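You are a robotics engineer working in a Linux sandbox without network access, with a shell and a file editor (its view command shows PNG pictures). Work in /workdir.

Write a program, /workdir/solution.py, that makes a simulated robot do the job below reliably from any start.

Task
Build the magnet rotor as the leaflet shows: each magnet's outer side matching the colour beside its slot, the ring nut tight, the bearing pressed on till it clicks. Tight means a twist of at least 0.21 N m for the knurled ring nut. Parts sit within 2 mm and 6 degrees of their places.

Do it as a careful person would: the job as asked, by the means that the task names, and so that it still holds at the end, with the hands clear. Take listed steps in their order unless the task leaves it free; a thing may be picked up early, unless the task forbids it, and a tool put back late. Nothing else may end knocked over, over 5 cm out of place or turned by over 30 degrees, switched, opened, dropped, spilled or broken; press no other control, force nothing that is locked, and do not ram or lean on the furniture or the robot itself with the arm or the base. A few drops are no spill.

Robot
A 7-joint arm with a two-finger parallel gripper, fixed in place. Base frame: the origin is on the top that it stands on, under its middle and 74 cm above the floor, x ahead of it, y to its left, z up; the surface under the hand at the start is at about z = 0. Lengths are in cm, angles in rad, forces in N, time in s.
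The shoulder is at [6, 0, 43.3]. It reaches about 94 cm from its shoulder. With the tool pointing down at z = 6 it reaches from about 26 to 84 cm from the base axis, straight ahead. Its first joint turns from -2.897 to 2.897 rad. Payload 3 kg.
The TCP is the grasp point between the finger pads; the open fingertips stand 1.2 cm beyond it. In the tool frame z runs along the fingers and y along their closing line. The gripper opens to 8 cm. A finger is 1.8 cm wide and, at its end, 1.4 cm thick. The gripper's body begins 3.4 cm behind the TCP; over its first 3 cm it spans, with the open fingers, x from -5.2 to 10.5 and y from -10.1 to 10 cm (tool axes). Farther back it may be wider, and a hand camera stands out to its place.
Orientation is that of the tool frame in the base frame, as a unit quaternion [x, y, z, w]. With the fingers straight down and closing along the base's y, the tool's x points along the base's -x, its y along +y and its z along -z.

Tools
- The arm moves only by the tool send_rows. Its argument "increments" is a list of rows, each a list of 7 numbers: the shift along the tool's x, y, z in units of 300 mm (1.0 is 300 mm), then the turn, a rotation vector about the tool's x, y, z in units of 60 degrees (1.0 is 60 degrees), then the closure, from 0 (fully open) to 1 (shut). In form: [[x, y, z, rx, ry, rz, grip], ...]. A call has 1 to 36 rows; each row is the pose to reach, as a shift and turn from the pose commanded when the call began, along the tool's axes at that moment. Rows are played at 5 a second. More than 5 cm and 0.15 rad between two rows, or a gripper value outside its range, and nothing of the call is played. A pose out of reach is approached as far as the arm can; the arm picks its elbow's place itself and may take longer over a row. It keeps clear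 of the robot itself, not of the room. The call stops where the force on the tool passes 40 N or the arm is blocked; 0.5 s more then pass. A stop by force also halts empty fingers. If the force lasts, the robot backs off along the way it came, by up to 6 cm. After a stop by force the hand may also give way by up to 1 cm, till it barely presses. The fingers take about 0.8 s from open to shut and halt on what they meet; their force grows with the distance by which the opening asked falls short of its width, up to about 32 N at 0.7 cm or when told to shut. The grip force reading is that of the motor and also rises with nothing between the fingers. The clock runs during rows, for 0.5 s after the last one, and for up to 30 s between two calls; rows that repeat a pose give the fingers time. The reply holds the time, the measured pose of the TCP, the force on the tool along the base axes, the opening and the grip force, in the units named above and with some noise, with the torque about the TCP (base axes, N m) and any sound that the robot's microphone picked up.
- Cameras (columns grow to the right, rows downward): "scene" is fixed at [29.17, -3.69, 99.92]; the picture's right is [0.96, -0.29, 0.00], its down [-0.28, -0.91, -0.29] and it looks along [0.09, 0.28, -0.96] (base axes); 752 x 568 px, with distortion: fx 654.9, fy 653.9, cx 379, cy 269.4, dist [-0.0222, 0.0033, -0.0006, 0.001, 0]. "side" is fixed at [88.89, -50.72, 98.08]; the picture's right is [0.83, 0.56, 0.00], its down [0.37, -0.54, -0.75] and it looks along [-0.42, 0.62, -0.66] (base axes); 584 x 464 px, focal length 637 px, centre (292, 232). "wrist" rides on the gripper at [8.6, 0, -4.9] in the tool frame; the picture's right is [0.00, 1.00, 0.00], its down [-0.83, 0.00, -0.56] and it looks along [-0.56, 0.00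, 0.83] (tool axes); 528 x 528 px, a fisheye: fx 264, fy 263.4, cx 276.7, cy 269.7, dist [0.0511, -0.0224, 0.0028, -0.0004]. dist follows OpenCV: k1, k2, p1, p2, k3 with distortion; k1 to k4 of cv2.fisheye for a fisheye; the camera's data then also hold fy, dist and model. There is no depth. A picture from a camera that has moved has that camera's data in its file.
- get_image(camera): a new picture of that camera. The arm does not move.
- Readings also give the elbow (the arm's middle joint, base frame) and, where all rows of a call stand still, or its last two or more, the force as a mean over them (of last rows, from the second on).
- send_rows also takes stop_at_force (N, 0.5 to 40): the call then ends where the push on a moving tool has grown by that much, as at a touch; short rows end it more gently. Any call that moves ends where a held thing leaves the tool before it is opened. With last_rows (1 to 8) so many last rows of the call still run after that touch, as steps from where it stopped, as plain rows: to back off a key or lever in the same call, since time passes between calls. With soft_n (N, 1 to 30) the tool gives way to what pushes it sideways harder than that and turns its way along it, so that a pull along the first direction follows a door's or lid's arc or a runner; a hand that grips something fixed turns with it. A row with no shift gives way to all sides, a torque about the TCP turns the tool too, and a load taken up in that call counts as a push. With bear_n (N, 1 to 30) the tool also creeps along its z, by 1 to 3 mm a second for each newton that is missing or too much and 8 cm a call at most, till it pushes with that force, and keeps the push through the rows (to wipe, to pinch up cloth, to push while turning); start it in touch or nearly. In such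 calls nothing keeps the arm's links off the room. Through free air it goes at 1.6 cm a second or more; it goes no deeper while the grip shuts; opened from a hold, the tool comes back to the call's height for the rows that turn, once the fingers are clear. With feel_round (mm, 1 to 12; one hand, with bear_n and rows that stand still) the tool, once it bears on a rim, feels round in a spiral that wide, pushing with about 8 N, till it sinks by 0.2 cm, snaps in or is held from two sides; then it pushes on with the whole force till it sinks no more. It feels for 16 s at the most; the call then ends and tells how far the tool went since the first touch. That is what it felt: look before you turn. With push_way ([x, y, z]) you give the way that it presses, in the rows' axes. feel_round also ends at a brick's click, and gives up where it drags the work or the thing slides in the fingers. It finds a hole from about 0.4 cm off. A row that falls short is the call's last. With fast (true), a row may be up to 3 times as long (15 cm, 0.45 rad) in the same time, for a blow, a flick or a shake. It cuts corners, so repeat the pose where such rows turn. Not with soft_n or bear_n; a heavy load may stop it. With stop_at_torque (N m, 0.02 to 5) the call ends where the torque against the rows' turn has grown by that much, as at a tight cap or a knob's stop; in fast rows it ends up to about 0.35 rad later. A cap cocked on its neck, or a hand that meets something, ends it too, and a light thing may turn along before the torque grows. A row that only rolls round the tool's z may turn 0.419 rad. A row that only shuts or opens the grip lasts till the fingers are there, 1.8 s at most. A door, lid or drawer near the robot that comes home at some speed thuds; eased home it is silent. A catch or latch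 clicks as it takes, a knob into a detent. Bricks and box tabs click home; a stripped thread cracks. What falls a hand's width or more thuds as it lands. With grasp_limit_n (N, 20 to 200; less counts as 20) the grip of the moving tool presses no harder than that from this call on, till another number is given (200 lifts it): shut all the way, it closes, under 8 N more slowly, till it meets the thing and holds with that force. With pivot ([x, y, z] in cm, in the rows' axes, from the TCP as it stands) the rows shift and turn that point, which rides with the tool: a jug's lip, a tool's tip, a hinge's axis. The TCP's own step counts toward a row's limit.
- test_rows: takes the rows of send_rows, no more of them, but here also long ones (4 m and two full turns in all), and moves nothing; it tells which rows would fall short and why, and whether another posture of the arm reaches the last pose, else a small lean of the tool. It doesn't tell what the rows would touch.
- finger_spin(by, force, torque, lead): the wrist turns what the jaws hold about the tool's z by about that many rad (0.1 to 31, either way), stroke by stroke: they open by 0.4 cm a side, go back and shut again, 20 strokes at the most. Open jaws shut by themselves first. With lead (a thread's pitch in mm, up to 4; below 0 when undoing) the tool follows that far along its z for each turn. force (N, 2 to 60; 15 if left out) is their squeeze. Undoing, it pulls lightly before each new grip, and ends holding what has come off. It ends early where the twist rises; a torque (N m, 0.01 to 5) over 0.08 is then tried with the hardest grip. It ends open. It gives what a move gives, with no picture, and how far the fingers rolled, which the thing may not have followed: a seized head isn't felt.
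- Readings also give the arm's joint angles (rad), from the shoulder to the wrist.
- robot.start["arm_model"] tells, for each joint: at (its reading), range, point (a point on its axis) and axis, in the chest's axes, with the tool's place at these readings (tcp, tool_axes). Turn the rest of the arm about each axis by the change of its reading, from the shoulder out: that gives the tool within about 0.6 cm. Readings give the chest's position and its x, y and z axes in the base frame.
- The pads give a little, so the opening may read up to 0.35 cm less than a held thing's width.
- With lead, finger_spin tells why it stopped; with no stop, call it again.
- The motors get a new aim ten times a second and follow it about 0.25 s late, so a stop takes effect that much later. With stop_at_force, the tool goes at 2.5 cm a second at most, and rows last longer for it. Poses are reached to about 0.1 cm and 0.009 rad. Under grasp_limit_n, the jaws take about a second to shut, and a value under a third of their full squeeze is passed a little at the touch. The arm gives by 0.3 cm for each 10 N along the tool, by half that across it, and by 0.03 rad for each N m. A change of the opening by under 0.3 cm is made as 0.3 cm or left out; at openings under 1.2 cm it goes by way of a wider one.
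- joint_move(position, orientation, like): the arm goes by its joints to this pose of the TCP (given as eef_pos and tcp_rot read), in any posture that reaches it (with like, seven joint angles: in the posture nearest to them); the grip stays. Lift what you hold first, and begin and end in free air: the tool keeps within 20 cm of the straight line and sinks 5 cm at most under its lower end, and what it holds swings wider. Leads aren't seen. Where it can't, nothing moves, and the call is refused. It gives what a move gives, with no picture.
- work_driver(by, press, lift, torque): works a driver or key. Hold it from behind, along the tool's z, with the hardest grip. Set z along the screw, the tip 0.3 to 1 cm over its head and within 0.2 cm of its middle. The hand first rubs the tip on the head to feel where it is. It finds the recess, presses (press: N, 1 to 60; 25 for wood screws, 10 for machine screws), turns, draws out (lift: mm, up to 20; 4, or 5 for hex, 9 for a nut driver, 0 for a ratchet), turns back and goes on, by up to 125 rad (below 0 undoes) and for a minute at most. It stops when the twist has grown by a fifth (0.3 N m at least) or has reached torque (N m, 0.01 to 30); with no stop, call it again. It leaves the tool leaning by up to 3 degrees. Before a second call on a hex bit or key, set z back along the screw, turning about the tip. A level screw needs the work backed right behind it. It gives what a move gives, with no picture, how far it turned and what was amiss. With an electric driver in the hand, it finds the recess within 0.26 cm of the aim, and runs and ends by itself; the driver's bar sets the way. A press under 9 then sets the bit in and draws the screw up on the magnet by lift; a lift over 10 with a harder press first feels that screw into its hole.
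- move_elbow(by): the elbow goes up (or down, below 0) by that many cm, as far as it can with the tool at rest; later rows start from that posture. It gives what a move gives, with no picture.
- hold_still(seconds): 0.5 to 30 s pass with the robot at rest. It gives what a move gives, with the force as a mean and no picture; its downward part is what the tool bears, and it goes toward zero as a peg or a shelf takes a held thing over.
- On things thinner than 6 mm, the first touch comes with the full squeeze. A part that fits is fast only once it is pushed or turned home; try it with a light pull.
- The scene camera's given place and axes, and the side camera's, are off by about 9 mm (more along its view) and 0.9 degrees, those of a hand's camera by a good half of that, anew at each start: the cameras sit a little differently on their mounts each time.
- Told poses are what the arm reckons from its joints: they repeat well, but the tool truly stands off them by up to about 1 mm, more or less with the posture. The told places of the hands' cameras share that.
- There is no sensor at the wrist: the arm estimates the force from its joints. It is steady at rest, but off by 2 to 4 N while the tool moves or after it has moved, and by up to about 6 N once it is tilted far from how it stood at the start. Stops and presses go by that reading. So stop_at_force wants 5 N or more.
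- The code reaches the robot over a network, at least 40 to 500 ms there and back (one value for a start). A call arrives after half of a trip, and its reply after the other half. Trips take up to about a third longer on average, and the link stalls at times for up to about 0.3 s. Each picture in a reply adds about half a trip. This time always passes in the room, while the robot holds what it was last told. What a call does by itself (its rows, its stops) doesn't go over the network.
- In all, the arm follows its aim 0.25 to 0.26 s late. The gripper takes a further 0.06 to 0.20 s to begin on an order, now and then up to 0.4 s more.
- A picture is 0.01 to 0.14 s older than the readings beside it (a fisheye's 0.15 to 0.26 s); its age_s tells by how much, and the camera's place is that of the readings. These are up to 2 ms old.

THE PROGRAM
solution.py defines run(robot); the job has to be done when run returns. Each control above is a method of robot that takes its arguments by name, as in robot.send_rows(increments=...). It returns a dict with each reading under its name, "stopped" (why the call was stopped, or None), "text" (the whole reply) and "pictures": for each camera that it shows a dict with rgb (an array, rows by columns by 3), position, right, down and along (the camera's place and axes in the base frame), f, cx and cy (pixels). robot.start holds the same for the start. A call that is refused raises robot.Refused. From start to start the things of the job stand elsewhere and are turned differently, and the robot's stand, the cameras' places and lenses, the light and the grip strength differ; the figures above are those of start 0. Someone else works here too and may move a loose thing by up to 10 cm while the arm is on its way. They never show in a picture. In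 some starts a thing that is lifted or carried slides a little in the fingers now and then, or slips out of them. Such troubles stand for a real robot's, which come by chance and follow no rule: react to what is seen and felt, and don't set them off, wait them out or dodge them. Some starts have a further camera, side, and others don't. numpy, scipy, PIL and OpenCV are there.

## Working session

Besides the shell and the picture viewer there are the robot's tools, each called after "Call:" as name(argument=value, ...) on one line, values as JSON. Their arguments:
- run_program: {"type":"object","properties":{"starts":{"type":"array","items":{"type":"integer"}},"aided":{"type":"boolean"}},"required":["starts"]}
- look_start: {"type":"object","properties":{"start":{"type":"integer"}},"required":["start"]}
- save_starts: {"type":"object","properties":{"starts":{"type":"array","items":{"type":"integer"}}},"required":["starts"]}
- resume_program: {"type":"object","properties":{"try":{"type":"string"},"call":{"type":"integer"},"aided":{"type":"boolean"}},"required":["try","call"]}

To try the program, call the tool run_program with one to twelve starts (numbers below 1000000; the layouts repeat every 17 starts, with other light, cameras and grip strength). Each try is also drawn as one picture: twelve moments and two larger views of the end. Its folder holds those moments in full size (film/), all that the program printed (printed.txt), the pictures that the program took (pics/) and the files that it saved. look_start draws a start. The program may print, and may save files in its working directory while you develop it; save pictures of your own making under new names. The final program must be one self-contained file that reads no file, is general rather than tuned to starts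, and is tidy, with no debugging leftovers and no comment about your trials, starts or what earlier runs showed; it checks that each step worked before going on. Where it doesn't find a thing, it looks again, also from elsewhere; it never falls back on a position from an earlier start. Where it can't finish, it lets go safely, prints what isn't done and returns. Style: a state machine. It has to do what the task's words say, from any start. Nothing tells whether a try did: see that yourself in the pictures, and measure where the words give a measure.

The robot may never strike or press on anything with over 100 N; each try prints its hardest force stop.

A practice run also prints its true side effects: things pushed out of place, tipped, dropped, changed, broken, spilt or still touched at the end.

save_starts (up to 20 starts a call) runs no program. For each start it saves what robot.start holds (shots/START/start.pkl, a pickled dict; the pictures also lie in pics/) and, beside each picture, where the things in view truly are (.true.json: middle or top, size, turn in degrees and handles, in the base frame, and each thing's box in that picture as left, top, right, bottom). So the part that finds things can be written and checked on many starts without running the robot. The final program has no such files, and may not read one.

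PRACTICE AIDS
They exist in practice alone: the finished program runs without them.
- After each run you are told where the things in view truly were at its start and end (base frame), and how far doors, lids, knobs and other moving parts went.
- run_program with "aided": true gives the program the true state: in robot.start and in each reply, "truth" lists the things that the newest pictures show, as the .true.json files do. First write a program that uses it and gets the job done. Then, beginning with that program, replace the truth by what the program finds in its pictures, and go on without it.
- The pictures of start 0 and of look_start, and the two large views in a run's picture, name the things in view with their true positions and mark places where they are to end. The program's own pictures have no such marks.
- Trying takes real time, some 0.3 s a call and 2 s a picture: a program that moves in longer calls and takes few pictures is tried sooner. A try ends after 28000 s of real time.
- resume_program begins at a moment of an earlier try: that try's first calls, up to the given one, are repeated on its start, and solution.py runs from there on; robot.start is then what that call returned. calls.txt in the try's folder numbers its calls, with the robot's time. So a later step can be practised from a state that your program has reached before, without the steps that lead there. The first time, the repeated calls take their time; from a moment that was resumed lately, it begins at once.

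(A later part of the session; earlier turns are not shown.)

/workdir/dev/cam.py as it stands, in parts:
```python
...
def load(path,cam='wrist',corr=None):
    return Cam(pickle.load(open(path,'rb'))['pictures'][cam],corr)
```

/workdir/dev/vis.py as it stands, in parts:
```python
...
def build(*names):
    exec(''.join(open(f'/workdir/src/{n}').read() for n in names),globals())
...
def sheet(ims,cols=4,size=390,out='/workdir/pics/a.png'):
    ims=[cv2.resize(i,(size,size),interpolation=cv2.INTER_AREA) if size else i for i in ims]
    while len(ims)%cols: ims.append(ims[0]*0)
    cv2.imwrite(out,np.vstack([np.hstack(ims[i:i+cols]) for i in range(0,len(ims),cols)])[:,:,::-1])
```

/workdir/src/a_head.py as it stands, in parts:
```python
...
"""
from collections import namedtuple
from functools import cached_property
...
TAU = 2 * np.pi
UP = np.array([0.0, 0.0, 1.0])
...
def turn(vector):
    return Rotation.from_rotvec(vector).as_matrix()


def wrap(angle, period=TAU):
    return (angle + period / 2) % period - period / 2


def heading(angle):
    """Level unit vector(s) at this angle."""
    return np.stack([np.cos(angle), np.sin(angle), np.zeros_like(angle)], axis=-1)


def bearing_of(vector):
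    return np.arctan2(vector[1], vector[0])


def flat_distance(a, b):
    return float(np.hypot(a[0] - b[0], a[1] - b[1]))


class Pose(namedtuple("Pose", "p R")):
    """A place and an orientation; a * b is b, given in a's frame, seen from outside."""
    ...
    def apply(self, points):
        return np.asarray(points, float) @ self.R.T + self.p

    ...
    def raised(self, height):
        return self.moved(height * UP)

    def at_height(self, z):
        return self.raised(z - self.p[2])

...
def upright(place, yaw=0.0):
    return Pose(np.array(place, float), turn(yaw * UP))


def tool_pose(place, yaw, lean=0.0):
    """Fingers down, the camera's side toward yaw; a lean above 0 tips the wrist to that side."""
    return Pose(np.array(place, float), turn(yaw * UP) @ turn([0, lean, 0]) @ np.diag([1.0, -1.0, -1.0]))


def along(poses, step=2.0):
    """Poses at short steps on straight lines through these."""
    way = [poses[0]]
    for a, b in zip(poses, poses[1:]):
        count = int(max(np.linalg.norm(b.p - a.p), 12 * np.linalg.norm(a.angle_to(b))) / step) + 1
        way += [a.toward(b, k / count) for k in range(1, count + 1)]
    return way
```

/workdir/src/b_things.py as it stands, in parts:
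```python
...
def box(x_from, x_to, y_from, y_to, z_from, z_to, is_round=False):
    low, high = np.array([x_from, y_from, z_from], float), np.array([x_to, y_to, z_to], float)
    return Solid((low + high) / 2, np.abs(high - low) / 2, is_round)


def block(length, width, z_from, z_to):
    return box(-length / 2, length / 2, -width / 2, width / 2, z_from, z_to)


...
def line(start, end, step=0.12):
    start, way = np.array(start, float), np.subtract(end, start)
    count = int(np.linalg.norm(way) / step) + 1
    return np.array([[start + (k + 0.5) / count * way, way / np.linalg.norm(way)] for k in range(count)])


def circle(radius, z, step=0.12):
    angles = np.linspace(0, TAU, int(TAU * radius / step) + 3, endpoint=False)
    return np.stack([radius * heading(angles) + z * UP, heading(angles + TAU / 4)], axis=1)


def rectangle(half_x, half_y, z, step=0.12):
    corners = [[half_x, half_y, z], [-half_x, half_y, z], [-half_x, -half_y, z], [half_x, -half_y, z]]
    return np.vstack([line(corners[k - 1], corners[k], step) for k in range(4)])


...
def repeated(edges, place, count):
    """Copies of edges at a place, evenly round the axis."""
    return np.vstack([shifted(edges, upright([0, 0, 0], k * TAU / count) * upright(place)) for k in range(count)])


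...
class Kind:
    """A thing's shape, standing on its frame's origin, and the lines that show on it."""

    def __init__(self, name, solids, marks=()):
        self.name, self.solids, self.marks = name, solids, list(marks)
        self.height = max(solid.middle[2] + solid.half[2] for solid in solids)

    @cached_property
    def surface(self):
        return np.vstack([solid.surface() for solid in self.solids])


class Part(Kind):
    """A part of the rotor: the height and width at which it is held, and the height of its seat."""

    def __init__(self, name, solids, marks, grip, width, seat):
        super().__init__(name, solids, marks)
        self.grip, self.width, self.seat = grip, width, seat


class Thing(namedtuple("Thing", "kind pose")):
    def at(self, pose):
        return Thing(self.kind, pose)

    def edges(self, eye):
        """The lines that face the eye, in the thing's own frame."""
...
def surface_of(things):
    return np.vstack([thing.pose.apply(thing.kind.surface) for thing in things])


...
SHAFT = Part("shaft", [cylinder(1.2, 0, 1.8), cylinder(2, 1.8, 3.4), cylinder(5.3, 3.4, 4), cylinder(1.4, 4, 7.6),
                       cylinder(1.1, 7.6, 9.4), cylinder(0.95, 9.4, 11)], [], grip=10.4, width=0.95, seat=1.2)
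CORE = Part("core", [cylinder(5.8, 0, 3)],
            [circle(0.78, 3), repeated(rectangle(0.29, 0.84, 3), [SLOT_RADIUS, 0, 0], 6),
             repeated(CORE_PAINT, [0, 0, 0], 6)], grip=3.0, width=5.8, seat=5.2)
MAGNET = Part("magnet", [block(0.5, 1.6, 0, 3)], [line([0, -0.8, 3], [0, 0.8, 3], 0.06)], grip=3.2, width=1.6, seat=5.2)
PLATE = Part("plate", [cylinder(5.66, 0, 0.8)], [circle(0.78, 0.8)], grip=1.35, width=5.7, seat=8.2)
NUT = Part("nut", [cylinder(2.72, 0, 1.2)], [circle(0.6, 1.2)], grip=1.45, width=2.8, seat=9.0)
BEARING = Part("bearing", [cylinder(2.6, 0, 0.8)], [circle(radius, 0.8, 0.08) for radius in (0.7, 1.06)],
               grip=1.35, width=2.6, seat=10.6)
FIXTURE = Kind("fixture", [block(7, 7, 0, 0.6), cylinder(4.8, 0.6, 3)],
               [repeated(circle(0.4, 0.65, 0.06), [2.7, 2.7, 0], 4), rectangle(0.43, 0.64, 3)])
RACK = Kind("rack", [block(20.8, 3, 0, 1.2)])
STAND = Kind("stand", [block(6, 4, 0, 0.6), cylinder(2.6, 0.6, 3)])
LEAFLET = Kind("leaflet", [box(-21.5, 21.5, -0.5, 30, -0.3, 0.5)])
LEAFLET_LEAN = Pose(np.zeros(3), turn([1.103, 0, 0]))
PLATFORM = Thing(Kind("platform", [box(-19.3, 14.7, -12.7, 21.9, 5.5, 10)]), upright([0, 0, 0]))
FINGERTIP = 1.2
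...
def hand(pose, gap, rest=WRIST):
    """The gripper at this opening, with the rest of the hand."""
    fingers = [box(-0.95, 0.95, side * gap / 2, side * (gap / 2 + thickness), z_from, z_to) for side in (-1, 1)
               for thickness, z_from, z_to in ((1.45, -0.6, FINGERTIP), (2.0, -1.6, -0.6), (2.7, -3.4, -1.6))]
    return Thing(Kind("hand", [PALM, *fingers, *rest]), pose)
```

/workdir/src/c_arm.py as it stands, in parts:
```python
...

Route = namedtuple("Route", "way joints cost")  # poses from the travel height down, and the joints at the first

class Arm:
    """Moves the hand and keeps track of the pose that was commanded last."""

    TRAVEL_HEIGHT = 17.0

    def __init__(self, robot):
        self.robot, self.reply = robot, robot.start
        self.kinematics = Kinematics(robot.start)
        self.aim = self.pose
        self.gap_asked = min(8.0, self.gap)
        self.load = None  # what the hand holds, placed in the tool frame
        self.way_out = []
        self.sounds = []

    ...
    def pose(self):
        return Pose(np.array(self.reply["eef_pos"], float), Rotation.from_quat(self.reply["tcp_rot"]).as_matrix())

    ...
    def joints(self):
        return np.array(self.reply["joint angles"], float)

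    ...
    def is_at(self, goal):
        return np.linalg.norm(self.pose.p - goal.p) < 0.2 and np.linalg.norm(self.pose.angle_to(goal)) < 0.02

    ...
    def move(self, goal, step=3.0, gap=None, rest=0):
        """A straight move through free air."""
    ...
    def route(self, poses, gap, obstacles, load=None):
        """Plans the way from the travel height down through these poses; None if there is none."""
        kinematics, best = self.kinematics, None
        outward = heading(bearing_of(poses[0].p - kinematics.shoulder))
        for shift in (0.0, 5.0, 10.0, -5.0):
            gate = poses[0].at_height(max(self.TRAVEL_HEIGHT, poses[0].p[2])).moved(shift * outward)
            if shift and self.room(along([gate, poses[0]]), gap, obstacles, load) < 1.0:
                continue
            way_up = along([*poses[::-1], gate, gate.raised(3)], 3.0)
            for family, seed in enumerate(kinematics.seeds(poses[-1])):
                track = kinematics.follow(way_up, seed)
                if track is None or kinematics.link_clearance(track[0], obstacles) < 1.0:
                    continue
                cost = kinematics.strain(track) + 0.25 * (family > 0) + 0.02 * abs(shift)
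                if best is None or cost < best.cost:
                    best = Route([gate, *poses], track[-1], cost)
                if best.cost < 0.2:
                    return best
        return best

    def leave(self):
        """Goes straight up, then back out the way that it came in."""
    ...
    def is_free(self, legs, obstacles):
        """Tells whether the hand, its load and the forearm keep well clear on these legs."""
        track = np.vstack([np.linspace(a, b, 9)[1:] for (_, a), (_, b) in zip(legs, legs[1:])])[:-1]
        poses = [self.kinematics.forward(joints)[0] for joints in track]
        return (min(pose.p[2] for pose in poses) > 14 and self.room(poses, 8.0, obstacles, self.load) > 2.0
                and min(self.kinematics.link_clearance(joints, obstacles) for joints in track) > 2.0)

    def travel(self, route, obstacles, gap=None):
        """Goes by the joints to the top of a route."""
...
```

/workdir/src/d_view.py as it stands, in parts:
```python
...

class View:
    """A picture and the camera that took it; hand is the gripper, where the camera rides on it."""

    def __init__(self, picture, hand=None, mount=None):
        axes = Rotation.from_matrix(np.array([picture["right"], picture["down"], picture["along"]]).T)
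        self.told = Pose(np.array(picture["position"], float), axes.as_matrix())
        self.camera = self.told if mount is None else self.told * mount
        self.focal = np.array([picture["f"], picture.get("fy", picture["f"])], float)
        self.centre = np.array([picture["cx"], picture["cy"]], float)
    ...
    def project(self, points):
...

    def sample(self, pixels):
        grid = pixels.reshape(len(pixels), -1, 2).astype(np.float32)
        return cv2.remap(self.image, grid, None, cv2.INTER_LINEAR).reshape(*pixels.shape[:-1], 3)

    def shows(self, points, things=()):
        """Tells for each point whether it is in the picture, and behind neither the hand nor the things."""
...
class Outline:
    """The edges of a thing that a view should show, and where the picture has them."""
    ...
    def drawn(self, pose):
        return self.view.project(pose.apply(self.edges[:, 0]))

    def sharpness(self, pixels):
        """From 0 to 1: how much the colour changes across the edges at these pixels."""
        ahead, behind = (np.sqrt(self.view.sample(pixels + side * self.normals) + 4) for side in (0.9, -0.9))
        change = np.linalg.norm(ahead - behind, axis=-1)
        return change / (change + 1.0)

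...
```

```bash
cd /workdir; cat > dev/t2.py <<'E'
exec(open('/workdir/dev/vis.py').read()); build('a_head.py','b_things.py','d_view.py')
np.set_printoptions(precision=2,suppress=True,linewidth=200)
S={}
def add(k,v): S.setdefault(k,[]).append(v)
def tint(rgb,bg):
    l=np.log(rgb+4)-np.log(bg+4); return np.stack([l.mean(-1),l[...,0]-l[...,2],l[...,1]-(l[...,0]+l[...,2])/2],-1)
for k in range(17):
    s=pickle.load(open(f'shots/{k}/start.pkl','rb'))
    for cam in ('wrist','scene'):
        v=View(s['pictures'][cam]); T=json.load(open(f'shots/{k}/pics/000_{cam}.true.json'))['things']
        mags=[t for t in T if 'magnet' in t['name']]
        for t in T:
            n=t['name'].split()[-1]
            if n=='leaflet': continue
            c=np.array(t['centre']); b=np.array(t['box'],float)
            corners=c+np.array(t['size'])/2*np.array([[i,j,l] for i in(-1,1) for j in(-1,1) for l in(-1,1)])@turn([0,0,np.radians(t['yaw'])]).T if 0 else c+(np.array(t['size'])/2*np.array([[i,j,l] for i in(-1,1) for j in(-1,1) for l in(-1,1)]))@turn([0,0,np.radians(t['yaw'])]).T
            px=v.project(corners); sh=(b[:2]+b[2:])/2-(px.min(0)+px.max(0))/2
            if not v.shows(corners).all(): continue
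            P=upright([c[0],c[1],t['foot_top_z'][0]],np.radians(t['yaw']))
            def at(pts): return v.sample(v.project(P.apply(pts))+sh)
            bg=np.median(at(np.vstack([circle(r,0,0.5)[:,0] for r in (5,6,7,8)])),0)
            def ring(r,z): return tint(at(circle(r,z,0.1)[:,0]),bg)
            def A(name,x): add((name,cam),np.median(x,0))
            if n=='plate': A('brass',ring(1.9,.8)); add(('bg',cam),bg); A('plate-out',ring(3.6,0.4))
            if n=='nut': A('nut',ring(0.95,1.0)); A('nut-out',ring(2.1,.6));A('nut-out2.7',ring(2.7,.6))
            if n=='bearing': A('orange',ring(0.87,.8)); A('bear-in',ring(0.2,.8))
            if n=='shaft': A('flange',ring(1.9,4)); A('sh-out',ring(3.3,4))
            if n=='core':
                A('core-top',ring(1.25,3)); A('core-red',tint(at(2.65*heading(np.arange(3)*TAU/3)+3*UP),bg)); A('core-blue',tint(at(2.65*heading(np.arange(3)*TAU/3+np.pi)+3*UP),bg)); A('slot',tint(at(2.05*heading(np.arange(6)*TAU/6)+3*UP),bg))
            if n=='magnet' and t is mags[0] and len(mags)==6:
                d=np.array(mags[5]['centre'])-c; P=upright([c[0],c[1],0],bearing_of(d))
                A('rack',tint(at(np.array([[x,y,1.2] for x in np.arange(-2,18) for y in(-1.2,1.2)])),bg))
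                P=P*upright([-15,3,0]); A('fix-blue',ring(1.6,3)); A('fix-base',ring(3.1,.6))
        for t in T:
            if t['name']=='leaflet':
                P=upright([*t['centre'][:2],0],np.radians(t['yaw']))*upright([0,-9.65,0]); bg=np.median(v.sample(v.project(P.apply([[x,-3,0] for x in range(-20,20)]))),0)
                q=(P*LEAFLET_LEAN).apply([[x,y,0] for x in range(-18,18) for y in (2,5,8)]); q=q[v.shows(q)]
                if len(q): add(('leaf',cam),np.median(tint(v.sample(v.project(q)),bg),0))
for k in sorted(S):
    a=np.array(S[k]); print(f'{k[0]:12}{k[1]:6}{len(a):3}',*[np.percentile(a[:,i],[5,25,50,75,95]) for i in range(3)])
E
python3 dev/t2.py
```

```text
Traceback (most recent call last):
  File "/workdir/dev/t2.py", line 15, in <module>
    c=np.array(t['centre']); b=np.array(t['box'],float)
                                        ~^^^^^^^
KeyError: 'box'
```

```bash
cd /workdir; sed -i "s/if n=='leaflet': continue/if n=='leaflet' or 'box' not in t: continue/" dev/t2.py; python3 dev/t2.py
```

```text
bear-in     scene  17 [-1.61 -1.51 -1.31 -1.11 -0.91] [0.08 0.23 0.26 0.37 0.47] [-0.09 -0.07 -0.04 -0.02  0.02]
bear-in     wrist  17 [-0.96 -0.65 -0.23 -0.05  0.05] [0.28 0.47 0.53 0.61 0.73] [-0.12 -0.08 -0.08 -0.07 -0.05]
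bg          scene  17 [43.92 50.57 65.37 70.6  79.16] [51.6  60.68 74.08 78.6  87.61] [51.99 63.97 69.86 81.66 87.75]
bg          wrist   8 [45.27 61.81 74.79 81.34 92.82] [53.17 69.98 81.93 92.54 99.16] [53.81 69.51 76.87 94.39 98.33]
brass       scene  17 [-0.15  0.    0.02  0.09  0.2 ] [0.85 1.07 1.08 1.09 1.1 ] [0.17 0.22 0.23 0.23 0.24]
brass       wrist   8 [-0.01  0.02  0.18  0.23  0.32] [0.98 0.99 1.06 1.08 1.08] [0.2  0.22 0.22 0.23 0.23]
core-blue   scene  17 [-0.2  -0.15 -0.13 -0.05  0.02] [-0.9  -0.82 -0.76 -0.68 -0.47] [-0.18 -0.17 -0.16 -0.16 -0.11]
core-blue   wrist  12 [-0.3  -0.19 -0.11 -0.07 -0.02] [-0.78 -0.74 -0.69 -0.6  -0.45] [-0.17 -0.16 -0.15 -0.15 -0.12]
core-red    scene  17 [-0.34 -0.25 -0.22 -0.17 -0.06] [0.72 1.05 1.1  1.15 1.22] [-0.51 -0.49 -0.45 -0.43 -0.31]
core-red    wrist  12 [-0.41 -0.3  -0.2  -0.19 -0.13] [0.54 0.87 1.   1.12 1.2 ] [-0.49 -0.44 -0.43 -0.36 -0.22]
core-top    scene  17 [-0.19 -0.1   0.04  0.07  0.17] [0.06 0.07 0.08 0.1  0.12] [-0.02 -0.02 -0.01 -0.01  0.  ]
core-top    wrist  12 [-0.1  -0.04  0.02  0.1   0.17] [0.06 0.07 0.09 0.1  0.12] [-0.02 -0.02 -0.01 -0.01 -0.01]
fix-base    scene  17 [-1.03 -0.97 -0.91 -0.81 -0.77] [-0.1  -0.08 -0.05 -0.03  0.07] [-0.05 -0.05 -0.04 -0.04 -0.03]
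fix-base    wrist  17 [-0.97 -0.91 -0.81 -0.65 -0.27] [-0.55 -0.33 -0.22 -0.05  0.03] [-0.06 -0.05 -0.04 -0.04 -0.03]
fix-blue    scene  17 [-0.24 -0.18 -0.15 -0.13 -0.03] [-0.94 -0.92 -0.9  -0.88 -0.85] [-0.04 -0.03 -0.02 -0.01 -0.01]
fix-blue    wrist  17 [-0.18 -0.15 -0.12 -0.09 -0.05] [-0.9  -0.87 -0.86 -0.79 -0.73] [-0.05 -0.03 -0.03 -0.02 -0.01]
flange      scene  17 [-0.03  0.12  0.19  0.22  0.31] [0.1  0.1  0.12 0.13 0.14] [-0.02 -0.02 -0.01 -0.01 -0.  ]
flange      wrist   9 [-0.09  0.1   0.12  0.18  0.27] [0.09 0.1  0.11 0.12 0.15] [-0.02 -0.01 -0.01 -0.01  0.  ]
leaf        scene   8 [0.2  0.69 0.94 1.08 1.1 ] [0.03 0.12 0.17 0.19 0.19] [-0.05 -0.04 -0.03 -0.02 -0.01]
leaf        wrist   8 [0.82 0.87 0.96 1.1  1.18] [0.14 0.17 0.18 0.2  0.2 ] [-0.04 -0.04 -0.03 -0.03 -0.03]
nut         scene  17 [-0.96 -0.93 -0.88 -0.85 -0.83] [0.03 0.05 0.05 0.07 0.08] [-0.05 -0.03 -0.03 -0.03 -0.02]
nut         wrist  16 [-0.99 -0.91 -0.8  -0.71 -0.6 ] [0.03 0.05 0.07 0.09 0.1 ] [-0.04 -0.03 -0.02 -0.01  0.  ]
nut-out     scene  17 [-0.23 -0.19 -0.18 -0.15 -0.12] [-0.01 -0.01  0.    0.01  0.02] [-0.   -0.   -0.    0.    0.01]
nut-out     wrist  16 [-0.23 -0.18 -0.16 -0.13 -0.09] [-0.01 -0.01  0.    0.02  0.03] [-0.01 -0.    0.    0.01  0.02]
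nut-out2.7  scene  17 [-0.13 -0.09 -0.07 -0.06 -0.04] [-0.01 -0.   -0.    0.01  0.02] [-0.   -0.    0.    0.    0.01]
nut-out2.7  wrist  16 [-0.13 -0.08 -0.07 -0.05 -0.02] [-0.01 -0.    0.    0.02  0.03] [-0.   -0.    0.    0.01  0.02]
orange      scene  17 [0.12 0.16 0.18 0.22 0.24] [0.64 0.68 0.75 0.84 0.95] [-0.11 -0.11 -0.1  -0.08 -0.07]
orange      wrist  17 [0.07 0.12 0.18 0.21 0.3 ] [0.33 0.47 0.53 0.62 0.7 ] [-0.11 -0.1  -0.09 -0.08 -0.07]
plate-out   scene  17 [-0.23 -0.19 -0.16 -0.16 -0.15] [-0.    0.    0.    0.01  0.03] [-0.01 -0.   -0.    0.    0.  ]
plate-out   wrist   8 [-0.2  -0.15 -0.13 -0.1  -0.07] [-0.    0.    0.01  0.02  0.12] [-0.   -0.   -0.    0.    0.01]
rack        scene  17 [0.44 0.48 0.49 0.53 0.6 ] [0.26 0.28 0.28 0.29 0.3 ] [-0.01 -0.01 -0.01 -0.    0.  ]
rack        wrist  17 [0.19 0.26 0.3  0.38 0.44] [0.24 0.24 0.26 0.27 0.28] [-0.05 -0.02 -0.02 -0.01 -0.01]
sh-out      scene  17 [-0.17 -0.12 -0.11 -0.08 -0.03] [-0.    0.    0.01  0.02  0.04] [-0.   -0.   -0.    0.    0.01]
sh-out      wrist   9 [-0.17 -0.14 -0.1  -0.06 -0.02] [-0.01  0.    0.01  0.02  0.04] [-0.01 -0.   -0.   -0.    0.01]
slot        scene  17 [-1.8  -1.4  -1.23 -1.13 -0.75] [0.06 0.11 0.13 0.17 0.26] [-0.13 -0.1  -0.06 -0.03  0.03]
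slot        wrist  12 [-1.26 -0.89 -0.65 -0.48 -0.3 ] [0.05 0.06 0.08 0.1  0.16] [-0.11 -0.1  -0.08 -0.07 -0.05]
```

```bash
cd /workdir/src
python3 - <<'E'
s=open('b_things.py').read()
s=s.replace('''               [repeated(circle(0.4, 0.65, 0.06), [2.7, 2.7, 0], 4), rectangle(0.43, 0.64, 3)])''','''               [repeated(circle(0.4, 0.65, 0.06), [2.7, 2.7, 0], 4)])''')
s=s.replace('[box(-21.5, 21.5, -0.5, 30, -0.3, 0.5)])','[box(-21, 21, 0, 29.7, -0.2, 0)])')
s=s.replace('block(20.8, 3, 0, 1.2)','block(20.9, 3, 0, 1.2)')
open('b_things.py','w').write(s)
s=open('d_view.py').read()
s=s.replace('''    def sample(self, pixels):
        grid = pixels.reshape(len(pixels), -1, 2).astype(np.float32)
        return cv2.remap(self.image, grid, None, cv2.INTER_LINEAR).reshape(*pixels.shape[:-1], 3)
''','''    @cached_property
    def tints(self):
        """For each pixel: how much lighter, warmer and greener it is than the bare table round it."""
        tints = np.log(self.image + 4) @ np.float32([[1 / 3, 1, -0.5], [1 / 3, 0, 1], [1 / 3, -1, -0.5]])
        ground = grid(self.camera.at_height(0).p, 1.2 * self.camera.p[2], self.camera.p[2] / 25).reshape(-1, 3)
        ground = ground[self.shows(ground, [PLATFORM]) & (np.linalg.norm(ground, axis=1) < 90)]
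        seen = sample(tints, self.project(ground))
        alike = (np.abs(seen[:, None] - seen[::3]) < [0.3, 0.08, 0.06]).all(axis=2)
        table = np.median(seen[alike[:, (alike.sum(axis=0) * (seen[::3, 0] < 5.0)).argmax()]], axis=0)
        small, local = cv2.resize(tints, None, fx=0.25, fy=0.25, interpolation=cv2.INTER_AREA) - table, 0
        for leeway in ([0.55, 0.08, 0.06], [0.3, 0.05, 0.05]):
            bare = (np.abs(small - local) < leeway).all(axis=2, keepdims=True).astype(np.float32)
            local = cv2.GaussianBlur(small * bare, (0, 0), 7) / (cv2.GaussianBlur(bare, (0, 0), 7)[..., None] + 0.01)
        return tints - table - cv2.resize(local, tints.shape[1::-1])

    def has_colour(self, points, colour):
        return colour.holds(sample(self.tints, self.project(points)))
''')
s=s.replace('np.sqrt(self.view.sample(pixels + side * self.normals) + 4) for','np.sqrt(sample(self.view.image, pixels + side * self.normals) + 4) for')
s=s.replace('''class View:''','''def sample(image, pixels):
    where = pixels.reshape(len(pixels), -1, 2).astype(np.float32)
    return cv2.remap(image, where, None, cv2.INTER_LINEAR).reshape(*pixels.shape[:-1], 3)


def grid(middle, half, step):
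    """A level square of points; the rows run along x."""
    offsets = step * np.arange(-round(half / step), round(half / step) + 1)
    x, y = np.meshgrid(offsets, offsets)
    return middle + np.stack([x, y, 0 * x], axis=-1)


class View:''')
open('d_view.py','w').write(s)
E
cat > e_find.py <<'E'


# ---------------------------------------------------------------- finding things by their colours

class Colour(namedtuple("Colour", "light warm green wanted", defaults=[True])):
    """Ranges of tint, against the bare table; ~colour is anything else."""

    def holds(self, tints):
        low, high = np.array(self[:3]).T
        return ((tints > low) & (tints < high)).all(axis=-1) == self.wanted

    def __invert__(self):
        return self._replace(wanted=False)


TABLE = Colour((-0.5, 0.3), (-0.15, 0.07), (-0.09, 0.09))
STEEL = Colour((-0.45, 0.8), (0.055, 0.22), (-0.08, 0.05))
BLACK = Colour((-4, -0.52), (-0.35, 0.45), (-0.25, 0.2))
BRASS = Colour((-0.7, 1.1), (0.55, 1.8), (0.08, 0.5))
ORANGE = Colour((-0.35, 0.8), (0.36, 2.2), (-0.24, 0.06))
RED = Colour((-1.1, 0.7), (0.35, 2.8), (-1.2, -0.17))
BLUE = Colour((-1.1, 0.7), (-2.2, -0.33), (-0.45, 0.12))
BEIGE = Colour((0.15, 1.0), (0.19, 0.45), (-0.08, 0.07))
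PAPER = Colour((0.55, 2.5), (-0.1, 0.33), (-0.12, 0.1))


def ring(inner, outer, z):
    return np.vstack([circle(radius, z, 0.1)[:, 0] for radius in np.arange(inner, outer + 0.01, 0.1)])


def frame(half_x, half_y, width, z):
    return np.vstack([rectangle(half_x + out, half_y + out, z)[:, 0] for out in np.arange(0, width + 0.01, 0.1)])


def core_marks(first):
    """Points on every other paint mark of the core, from the one at this angle on."""
    return np.vstack([upright([0, 0, 0], first + k * TAU / 3).apply(line([2.66, -0.5, 3], [2.66, 0.5, 3])[:, 0])
                      for k in range(3)])


def leaflet_row(height, *stretches):
    return LEAFLET_LEAN.apply(np.vstack([line([a, height, 0], [b, height, 0])[:, 0] for a, b in stretches]))


Pattern = namedtuple("Pattern", "patches yaws step", defaults=[(0.0,), 0.2])  # a patch: a colour and level points

PATTERNS = {
    FIXTURE: Pattern([(BLUE, ring(0.9, 2.2, 3)), (BLACK, frame(2.7, 2.7, 0.6, 0.6)), (TABLE, frame(4.2, 4.2, 0.8, 0))],
                     np.radians(np.arange(0, 90, 9)), 0.3),
    RACK: Pattern([(BEIGE, frame(9.9, 0.95, 0.3, 1.2)), (~BEIGE, frame(11, 2.1, 0.5, 0.6))],
                  np.radians(np.arange(0, 180, 3)), 0.3),
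    STAND: Pattern([(BEIGE, frame(2, 1.2, 0.6, 0.6)), (~BEIGE, frame(3.5, 2.5, 0.5, 0.3))],
                   np.radians(np.arange(0, 180, 15)), 0.3),
    LEAFLET: Pattern([(TABLE, line([-21, -1, 0], [21, -1, 0])[:, 0]), (~PAPER, leaflet_row(2, (-23, -21), (21, 23))),
                      *((PAPER, leaflet_row(height, (-21, 21))) for height in (0.8, 7, 14))],
                     np.radians(np.arange(0, 360, 3)), 0.7),
    SHAFT: Pattern([(STEEL, ring(1, 2.4, 4)), (~STEEL, ring(2.9, 3.3, 4)), (~BLACK, ring(1.8, 2.4, 4))]),
    CORE: Pattern([(RED, core_marks(0)), (BLUE, core_marks(np.pi)), (~BLUE, ring(1, 1.6, 3))],
                  np.radians(np.arange(0, 120, 6))),
    PLATE: Pattern([(BRASS, ring(1.1, 2.7, 0.8)), (~BRASS, ring(3.2, 3.7, 0.8))]),
    NUT: Pattern([(BLACK, ring(0.1, 1.2, 0.9)), (~BLACK, ring(1.9, 2.3, 0.6))]),
    BEARING: Pattern([(ORANGE, ring(0.8, 1, 0.8)), (~ORANGE, ring(1.4, 1.8, 0.8)), (TABLE, ring(2, 2.6, 0))]),
}


def colour_layer(views, colour, points, hiding):
    """How much of the colour the views show at a grid of points, and where any of them sees the grid."""
    total, weights = np.zeros(points.shape[:2], np.float32), np.zeros(points.shape[:2], np.float32)
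    for view in views:
        coarse = points[1::3, 1::3]
        nearness = (view.camera.p[2] / np.linalg.norm(coarse - view.camera.p, axis=-1) ** 3) * 1e3
        weight = np.float32(nearness * view.shows(coarse, hiding))
        weight = cv2.resize(cv2.erode(weight, None), total.shape, interpolation=cv2.INTER_NEAREST)
        total += weight * view.has_colour(points, colour)
        weights += weight
    return total / (weights + 1e-9), np.float32(weights > 0)


def candidates(kind, views, middle, half, hiding=(), count=4):
    """The likeliest places of a thing within a square on the table, each with a score from 0 to 1."""
    patches, yaws, step = PATTERNS[kind]
    margin = int(max(np.linalg.norm(points[:, :2], axis=1).max() for _, points in patches) / step) + 1
    places = grid(middle * [1, 1, 0], half + margin * step, step)
    layers = [colour_layer(views, colour, places + points[0, 2] * UP, hiding) for colour, points in patches]
    bins, inner = step * (np.arange(-margin, margin + 2) - 0.5), np.s_[margin:-margin, margin:-margin]
    best = best_yaw = 0
    for yaw in yaws:
        score = 1
        for (_, points), (layer, seen) in zip(patches, layers):
            x, y, _ = upright([0, 0, 0], yaw).apply(points).T
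            kernel = np.float32(np.histogram2d(y, x, bins=[bins, bins])[0] / len(points))
            score = score * (cv2.filter2D(layer, -1, kernel) / np.maximum(cv2.filter2D(seen, -1, kernel), 0.7))[inner]
        best, best_yaw = np.maximum(best, score), np.where(score > best, yaw, best_yaw)
    peaks = np.argwhere((best == ndimage.maximum_filter(best, int(2.5 / step))) & (best > 0.02))
    peaks = sorted(map(tuple, peaks), key=lambda peak: -best[peak])[:count]
    return [(float(best[peak]), Thing(kind, upright(places[inner][peak], best_yaw[peak]))) for peak in peaks]
E
cat > ../dev/t3.py <<'E'
exec(open('/workdir/dev/vis.py').read()); build('a_head.py','b_things.py','d_view.py','e_find.py')
np.set_printoptions(precision=1,suppress=True,linewidth=200)
def truth(k):
    T={}
    for f in glob.glob(f'/workdir/shots/{k}/pics/*.true.json'):
        for t in json.load(open(f))['things']: T[(t['name'],tuple(t['centre']))]=t
    mags=[t for t in T.values() if 'magnet' in t['name']]; mags.sort(key=lambda t:np.hypot(*t['centre'][:2]))
    c=np.array(mags[0]['centre']); P=upright([c[0],c[1],0],bearing_of(np.array(mags[-1]['centre'])-c))
    o={t['name'].split()[-1]:np.array(t['centre']) for t in T.values()}
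    o['fixture']=P.apply([-15,3,0]); o['rack']=P.apply([8,0,0]); o['stand']=P.apply([-30,9,0])
    for t in T.values():
        if t['name']=='leaflet': o['leaflet']=upright(t['centre'],np.radians(t['yaw'])).apply([0,-9.65,0])
    return o
if __name__=='__main__':
  for k in range(17):
    s=pickle.load(open(f'/workdir/shots/{k}/start.pkl','rb')); T=truth(k)
    tool=Pose(np.array(s['eef_pos']),Rotation.from_quat(s['tcp_rot']).as_matrix())
    for cam in ('wrist','scene'):
        v=View(s['pictures'][cam],hand(tool,8,[]) if cam=='wrist' else None); t0=time.time(); o=f'{k:2} {cam[0]}'
        for kind in (FIXTURE,RACK,STAND,SHAFT,CORE,PLATE,NUT,BEARING,LEAFLET):
            c=candidates(kind,[v],np.array([45,0,0]) if kind is FIXTURE else T['fixture'],70 if kind is FIXTURE else 42,[PLATFORM])
            if kind.name not in T: o+=f' {kind.name[:4]} ?{c[0][0]*100:02.0f}' if c else ''; continue
            good=[sc for sc,t in c if flat_distance(t.pose.p,T[kind.name])<4]; bad=[sc for sc,t in c if flat_distance(t.pose.p,T[kind.name])>=4]
            g,b=max(good,default=0),max(bad,default=0)
            o+=f' {kind.name[:4]} {g*100:02.0f}{"<" if b>g else "/"}{b*100:02.0f}'
        print(o,f'{time.time()-t0:.1f}s')
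E
python3 ../dev/t3.py
```

```text
 0 w fixt 57/00 rack 53<60 stan 90/75 shaf 95/53 core 95/14 plat 99/51 nut 97/78 bear 76/20 leaf 51/35 6.2s
 0 s fixt 70/00 rack 81/56 stan 94/70 shaf 99/62 core 100/11 plat 100/82 nut 100/58 bear 100/11 leaf 00<33 5.6s
 1 w fixt 71/00 rack 80/75 stan 75/63 shaf 82/56 core 100/23 plat 98/55 nut 75/57 bear 84/22 leaf 44/30 6.1s
 1 s fixt 65/02 rack 82/69 stan 77/64 shaf 87/56 core 67/11 plat 91/77 nut 75/73 bear 98/13 leaf 00<34 5.6s
 2 w fixt 44/00 rack 67/49 stan 00<84 shaf 00<55 core 96/11 plat 00<43 nut 86/52 bear 77/17 leaf ?04 5.9s
 2 s fixt 76/00 rack 80/57 stan 00<97 shaf 98/67 core 62/10 plat 100/71 nut 99/71 bear 99/09 leaf ?64 5.5s
 3 w fixt 39/00 rack 60/43 stan 00<67 shaf 00<47 core 100/23 plat 100/00 nut 76/60 bear 76/08 leaf ?04 6.0s
 3 s fixt 67/00 rack 92/63 stan 98/67 shaf 87/53 core 96/11 plat 100/81 nut 100/73 bear 99/14 leaf ?50 5.5s
 4 w fixt 52/04 rack 55/55 stan 95/58 shaf 88/60 core 100/14 plat 100/39 nut 93/75 bear 68/12 leaf 49/29 6.2s
 4 s fixt 72/00 rack 83/58 stan 95/72 shaf 100/60 core 100/11 plat 100/74 nut 99/83 bear 99/14 leaf 61/29 5.6s
 5 w fixt 37/00 rack 66/47 stan 00<80 shaf 67/58 core 00<09 plat 90/27 nut 82/45 bear 14/10 leaf ?25 5.9s
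 5 s fixt 77/00 rack 86/59 stan 96/66 shaf 99/55 core 100/11 plat 99/69 nut 100/63 bear 98/12 leaf ?59 5.7s
 6 w fixt 27/00 rack 69/51 stan 00<83 shaf 00<25 core 00<11 plat 00/00 nut 53/46 bear 75/09 6.2s
 6 s fixt 67/00 rack 87/71 stan 99/65 shaf 92/54 core 96/11 plat 100/73 nut 99/70 bear 96/13 leaf ?52 6.0s
 7 w fixt 00/00 rack 72/53 stan 00<85 shaf 00<44 core 100/13 plat 00/00 nut 88/33 bear 89/08 6.1s
 7 s fixt 69/00 rack 88/60 stan 98/67 shaf 90/57 core 11/00 plat 98/75 nut 100/62 bear 99/14 leaf ?54 5.6s
 8 w fixt 72/00 rack 84/56 stan 94/66 shaf 91/69 core 96/00 plat 00<57 nut 100/58 bear 76/24 leaf 50/37 6.1s
 8 s fixt 31/00 rack 87/73 stan 00<89 shaf 98/62 core 44/00 plat 100/39 nut 100/73 bear 100/11 leaf 51/25 5.7s
 9 w fixt 00/00 rack 69/51 stan 00<83 shaf 00<21 core 00<11 plat 00/00 nut 99/47 bear 82/06 6.2s
 9 s fixt 75/00 rack 78/57 stan 97/69 shaf 98/53 core 100/11 plat 100/78 nut 100/67 bear 99/14 leaf ?62 5.7s
10 w fixt 47/00 rack 65/53 stan 85/80 shaf 88/55 core 18/11 plat 47/34 nut 89/60 bear 00<10 leaf ?20 6.2s
10 s fixt 72/00 rack 80/57 stan 95/67 shaf 97/64 core 96/11 plat 100/74 nut 100/60 bear 100/17 leaf ?59 5.7s
11 w fixt 37/00 rack 63/54 stan 82/58 shaf 90/60 core 100/11 plat 100/65 nut 100/73 bear 84/16 leaf 25<30 6.4s
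11 s fixt 59/00 rack 84/70 stan 78/65 shaf 95/57 core 100/00 plat 100/76 nut 100/63 bear 99/13 leaf 25/18 6.1s
12 w fixt 57/02 rack 74/47 stan 92/70 shaf 98/48 core 96/11 plat 100/52 nut 99/69 bear 100/09 leaf 60/34 6.8s
12 s fixt 39/00 rack 84/59 stan 00<66 shaf 99/63 core 93/11 plat 100/21 nut 99/81 bear 94/13 leaf 00<33 6.5s
13 w fixt 27/03 rack 43<52 stan 87/84 shaf 89/57 core 75/19 plat 100/32 nut 92/75 bear 66/15 leaf 27/23 7.0s
13 s fixt 71/00 rack 78/67 stan 00<94 shaf 91/55 core 100/10 plat 100/83 nut 100/74 bear 99/13 leaf 46<47 6.1s
14 w fixt 61/02 rack 68/62 stan 00<85 shaf 00<48 core 100/11 plat 00<56 nut 99/57 bear 77/12 leaf ?16 6.8s
14 s fixt 78/00 rack 89/62 stan 00<84 shaf 99/50 core 100/10 plat 100/51 nut 100/71 bear 100/13 leaf ?13 6.1s
15 w fixt 14/03 rack 62/49 stan 86/71 shaf 91/74 core 75/11 plat 99/44 nut 100/76 bear 76/14 leaf 52/32 6.6s
15 s fixt 47/00 rack 83/69 stan 94/74 shaf 90/55 core 100/11 plat 100/74 nut 100/64 bear 99/15 leaf 42<42 6.3s
16 w fixt 57/00 rack 79/56 stan 00<74 shaf 00<49 core 100/00 plat 00<51 nut 100/52 bear 96/14 leaf ?03 6.6s
16 s fixt 74/00 rack 80/65 stan 90/67 shaf 96/51 core 100/00 plat 31<41 nut 100/80 bear 99/12 leaf ?41 6.6s
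```

```bash
cd /workdir/src
python3 - <<'E'
s=open('c_arm.py').read()
s=s.replace('''    TRAVEL_HEIGHT = 17.0

''','')
s=s.replace('''        self.way_out = []
        self.sounds''','''        self.travel_height = HIGH
        self.way_out = []
        self.sounds''')
s=s.replace('self.TRAVEL_HEIGHT','self.travel_height')
s=s.replace('''        return (min(pose.p[2] for pose in poses) > 14 and self.room(poses, 8.0, obstacles, self.load) > 2.0
''','''        return (min(pose.p[2] for pose in poses) > self.travel_height - 2.5
                and self.room(poses, 8.0, obstacles, self.load) > 2.0
''')
s=s.replace('''Route = namedtuple(''','''HIGH, LOW = 32.0, 17.0  # travel heights: above the leaflet, and above the parts

Route = namedtuple(''')
open('c_arm.py','w').write(s)
s=open('a_head.py').read()
s=s.replace('from collections','import time\nfrom collections')
open('a_head.py','w').write(s)
E
cat > ../dev/d1.py <<'E'

import pickle
class Collect:
    def __init__(s, robot):
        s.robot=robot; s.arm=Arm(robot); s.T={}; s.shots=[]; s.note(robot.start); s.bench={}
    def note(s,r):
        for t in r.get('truth',[]): s.T[(t['name'],tuple(np.round(t['centre'][:2])) if 'magnet' in t['name'] else 0)]=t
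    def look(s,tag):
        time.sleep(0.3); r=s.robot.get_image(camera='wrist'); s.note(r)
        s.shots.append(dict(tag=tag,pic=r['pictures']['wrist'],tool=tuple(s.arm.pose),gap=s.arm.gap,truth=r.get('truth'),joints=s.arm.joints))
    def obstacles(s,*without): return surface_of([PLATFORM]+[t for k,t in s.bench.items() if k not in without])
    def look_at(s,place,height,swivel=0.0,aside=0.0,tag=''):
        a=s.arm; sh=a.kinematics.shoulder*[1,1,0]; out=bearing_of(place-sh); yaw=out+np.pi+swivel
        pose=tool_pose(sh+np.clip(flat_distance(place,sh),30,66)*heading(out)+aside*heading(yaw)+height*UP,yaw); O=s.obstacles()
        if a.room(along([pose,pose.at_height(max(height,LOW))]),8,O)<(2.5 if height>12 else 1.5): print(tag,'no room'); return
        r=a.route([pose],8,O)
        if not r: print(tag,'no route'); return
        a.travel(r,O,8.0)
        if not a.is_at(pose): a.move(pose,rest=1)
        s.look(tag)
    def grip(s,key,yaws):
        a=s.arm; t=s.bench[key]; O=s.obstacles(key,*(['rack'] if t.kind is MAGNET else [])); gap=min(8,t.kind.width+1.4); opts=[]; hover=4.5 if t.kind is not MAGNET else 4.0
        for lean in (0,0.2,-0.2,0.35,-0.35,0.5,-0.5):
            for yaw in yaws:
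                p=tool_pose(t.pose.p+max(t.kind.grip,FINGERTIP*np.cos(lean)+0.9*abs(np.sin(lean))+0.15)*UP,yaw,lean)
                if p.apply([11.2,0,-4.7])[2]<1: continue
                room=a.room([p,p.raised(2),p.raised(hover),p.raised(8)],gap,O)
                if room>0.15: opts.append((1.5*max(0,1-room/1.8)**2+1.2*abs(lean)+0.05*abs(wrap(yaw-np.pi-bearing_of(t.pose.p-a.kinematics.shoulder))),room,lean,p))
        best=None
        for c,room,lean,p in sorted(opts,key=lambda o:o[0]):
            if best and c>best[0]: break
            r=a.route([p.raised(hover),p],gap,O)
            if r and (not best or c+r.cost<best[0]): best=(c+r.cost,r,room,lean)
        if not best: print(key,'no grip',len(opts)); return
        print(key,f'cost {best[0]:.2f} room {best[2]:.1f} lean {best[3]} yaw {np.degrees(best[1].way[1].yaw):.0f} t {a.reply["time"]}',best[1].joints.round(1))
        a.travel(best[1],s.obstacles(),gap); s.look(key+' gate'); a.move(best[1].way[1],rest=1); s.look(key+' hover')
def run(robot):
    s=Collect(robot); a=s.arm
    try:
        mags=sorted([t for t in s.T.values() if 'magnet' in t['name']],key=lambda t:np.hypot(*t['centre'][:2]))
        c=np.array(mags[0]['centre']); P=upright([c[0],c[1],0],bearing_of(np.array(mags[-1]['centre'])-c))
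        F=P.apply([-15,3,0]); out=heading(bearing_of(F-a.kinematics.shoulder))
        s.look_at(F-18*out,HIGH,0,tag='high near')
        for sw in (-1.4,0,1.4): s.look_at(F,HIGH,sw,tag='high')
        s.look_at(F+18*out,HIGH,0,tag='high far')
        s.bench={'fixture':Thing(FIXTURE,P*upright([-15,3,0])),'rack':Thing(RACK,P*upright([8,0,0])),'stand':Thing(STAND,P*upright([-30,9,0]))}
        K={'shaft':SHAFT,'core':CORE,'plate':PLATE,'nut':NUT,'bearing':BEARING}
        for i,t in enumerate(mags): s.bench[f'magnet{i}']=Thing(MAGNET,upright([*t['centre'][:2],0.4],np.radians(t['yaw'])))
        for t in s.T.values():
            n=t['name'].split()[-1]; p=upright([*t['centre'][:2],t['foot_top_z'][0]],np.radians(t['yaw']))
            if n=='leaflet': s.bench[n]=Thing(LEAFLET,p*upright([0,-9.65,0])*LEAFLET_LEAN)
            if n in K: s.bench[n]=Thing(K[n],p)
        print(sorted(s.bench)) if len(s.bench)!=15 else 0
        a.travel_height=LOW
        for sw,aside in ((2.1,4),(0.7,-6),(-0.7,4),(-2.1,-6)): s.look_at(F,LOW,sw,aside,tag='low')
        for sw in (-0.8,0.8): s.look_at(F,8,sw,0,tag='lowest')
        Y=np.arange(24)*TAU/24
        for key in ('shaft','core','magnet0','magnet5','plate','nut','bearing'):
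            s.grip(key,Y if 'magnet' not in key else [P.yaw,P.yaw+np.pi])
        a.leave()
    except Trouble as e: print('TROUBLE',e)
    finally: pickle.dump(dict(shots=s.shots,truth=list(s.T.values()),start=robot.start['pictures']),open('shots.pkl','wb'))
    print('time',a.reply['time'])
E
cd /workdir; cat src/a_head.py src/b_things.py src/c_arm.py dev/d1.py > solution.py; python3 -c "import solution" && echo ok
```

```text
ok
```

Call:
run_program(starts=[0,15], aided=true)

```text
start 0: the program ran to its end; ended at 135 s after 81 calls; force stops 0; side effects: none; picture: runs/012_start0/film.png
truly, at the start (base frame, cm): rotor shaft middle [25.7, 21.5, 5.5], turned 20.0 degrees; balancing plate middle [20.1, 30.5, 0.4], turned 9.0 degrees; slotted rotor core middle [5.1, 39.0, 1.5], turned -148.0 degrees; rotor magnet middle [55.0, 26.0, 1.9], turned 0.0 degrees; rotor magnet middle [58.2, 26.0, 1.9], turned -180.0 degrees; rotor magnet middle [61.4, 26.0, 1.9], turned -180.0 degrees; rotor magnet middle [64.6, 26.0, 1.9], turned 0.0 degrees; rotor magnet middle [67.8, 26.0, 1.9], turned -180.0 degrees; rotor magnet middle [71.0, 26.0, 1.9], turned 0.0 degrees; knurled ring nut middle [57.0, 36.6, 0.6], turned -40.0 degrees; rotor bearing middle [63.5, 39.0, 0.4], turned -22.0 degrees; leaflet middle [33.7, 59.5, 13.3], turned -8.0 degrees
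truly, at the end (base frame, cm): rotor shaft middle [25.7, 21.5, 5.5], turned 20.0 degrees; balancing plate middle [20.1, 30.5, 0.4], turned 9.0 degrees; slotted rotor core middle [5.1, 39.0, 1.5], turned -148.0 degrees; rotor magnet middle [55.0, 26.0, 1.9], turned 0.0 degrees; rotor magnet middle [58.2, 26.0, 1.9], turned -180.0 degrees; rotor magnet middle [61.4, 26.0, 1.9], turned -180.0 degrees; rotor magnet middle [64.6, 26.0, 1.9], turned 0.0 degrees; rotor magnet middle [67.8, 26.0, 1.9], turned -180.0 degrees; rotor magnet middle [71.0, 26.0, 1.9], turned 0.0 degrees; knurled ring nut middle [57.0, 36.6, 0.6], turned -40.0 degrees; rotor bearing middle [63.5, 39.0, 0.4], turned -22.0 degrees; leaflet middle [33.7, 59.5, 13.3], turned -8.0 degrees
shaft cost 0.35 room 5.4 lean 0 yaw -135 t 64.4 [-1.   0.7  1.5  2.8 -1.3  0.8  0.9]
core cost 0.00 room 5.9 lean 0 yaw -90 t 79.9 [1.6 0.1 0.  2.8 0.  0.3 0. ]
magnet0 cost 0.02 room 2.2 lean 0 yaw 180 t 90.7 [0.5 0.4 0.  2.2 0.  0.5 0.5]
magnet5 cost 0.02 room 2.2 lean 0 yaw 180 t 98.8 [0.4 0.7 0.  1.6 0.  0.8 0.4]
plate cost 0.30 room 1.6 lean 0 yaw -90 t 104.9 [-0.7  0.7  1.5  2.8 -1.3  0.8  0.4]
nut cost 0.01 room 2.1 lean 0 yaw -135 t 115.6 [ 0.6  0.6  0.   1.9  0.   0.7 -0.2]
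bearing cost 0.00 room 2.8 lean 0 yaw -150 t 125.7 [0.6 0.7 0.  1.6 0.  0.8 0.1]
time 134.8

start 15: the program ran to its end; ended at 98 s after 58 calls; force stops 0; side effects: none; picture: runs/012_start15/film.png
truly, at the start (base frame, cm): rotor shaft middle [35.3, 37.8, 6.1], turned -41.0 degrees; balancing plate middle [14.9, 24.6, 0.4], turned -114.0 degrees; slotted rotor core middle [46.8, 29.1, 1.5], turned -82.0 degrees; rotor magnet middle [52.3, 46.7, 1.9], turned 45.0 degrees; rotor magnet middle [54.6, 48.9, 1.9], turned -135.0 degrees; rotor magnet middle [56.9, 51.2, 1.9], turned -135.0 degrees; rotor magnet middle [59.1, 53.5, 1.9], turned 45.0 degrees; rotor magnet middle [61.4, 55.7, 1.9], turned -135.0 degrees; rotor magnet middle [63.6, 58.0, 1.9], turned 45.0 degrees; knurled ring nut middle [34.7, 47.7, 0.6], turned 81.0 degrees; rotor bearing middle [51.3, 54.0, 0.4], turned 179.0 degrees; leaflet middle [27.3, 66.5, 13.3], turned 30.0 degrees
truly, at the end (base frame, cm): rotor shaft middle [35.3, 37.8, 6.1], turned -41.0 degrees; balancing plate middle [14.9, 24.6, 0.4], turned -114.0 degrees; slotted rotor core middle [46.8, 29.1, 1.5], turned -82.0 degrees; rotor magnet middle [52.3, 46.7, 1.9], turned 45.0 degrees; rotor magnet middle [54.6, 48.9, 1.9], turned -135.0 degrees; rotor magnet middle [56.9, 51.2, 1.9], turned -135.0 degrees; rotor magnet middle [59.1, 53.5, 1.9], turned 45.0 degrees; rotor magnet middle [61.4, 55.7, 1.9], turned -135.0 degrees; rotor magnet middle [63.6, 58.0, 1.9], turned 45.0 degrees; knurled ring nut middle [34.7, 47.7, 0.6], turned 81.0 degrees; rotor bearing middle [51.3, 54.0, 0.4], turned 179.0 degrees; leaflet middle [27.3, 66.5, 13.3], turned 30.0 degrees
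lowest no route
lowest no room
shaft cost 0.01 room 6.8 lean 0 yaw -135 t 33.5 [ 0.9  0.2 -0.   2.5 -0.   0.4  0.1]
core cost 0.00 room 2.7 lean 0 yaw -150 t 42.7 [ 0.6  0.3 -0.   2.4 -0.   0.5  0.1]
magnet0 cost 0.00 room 2.1 lean 0 yaw -135 t 52.1 [ 0.8  0.6 -0.   1.8  0.   0.7  0. ]
magnet5 cost 0.58 room 2.0 lean -0.35 yaw 45 t 60.3 [ 0.8  1.  -0.   1.2 -0.   0.6 -3.1]
plate no grip 0
nut cost 0.00 room 1.9 lean 0 yaw -120 t 71.7 [ 1.   0.4 -0.   2.2  0.   0.5 -0. ]
bearing cost 0.07 room 2.0 lean 0 yaw 150 t 85.6 [ 0.9  0.8 -0.   1.6  0.   0.8  1.4]
time 97.4
```

```bash
cd /workdir; cat >> dev/vis.py <<'E'
def shots(run):
    D=pickle.load(open(glob.glob(f'/workdir/runs/{run}/shots.pkl')[0],'rb'))
    for s in D['shots']:
        s['view']=View(s['pic'],hand(Pose(*s['tool']),s['gap'],[]))
    D['by']=lambda tag:[s['view'] for s in D['shots'] if s['tag'].startswith(tag)]
    return D
def wire(view,things,sc=1.0,gain=1.5):
    im=np.clip(cv2.resize(view.image,None,fx=sc,fy=sc,interpolation=cv2.INTER_CUBIC)*gain,0,255).astype(np.uint8)
    for t in things:
        o=Outline(view,t)
        for p in o.drawn(t.pose)[::2]: cv2.circle(im,tuple((((p+.5)*sc-.5)*16).astype(int)),8,(0,255,0),-1,cv2.LINE_AA,4)
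    return im
E
cat > dev/t4.py <<'E'
exec(open('/workdir/dev/vis.py').read()); build('a_head.py','b_things.py','d_view.py','e_find.py')
A=shots('012_start0'); B=shots('012_start15')
ims=[wire(v,[PLATFORM],1.5,2.2) for v in (A['by']('high near')[0],A['by']('core gate')[0],A['by']('plate gate')[0],B['by']('high near')[0])]
sheet(ims,2,780)
E
python3 dev/t4.py
```

```text
(no output)
```

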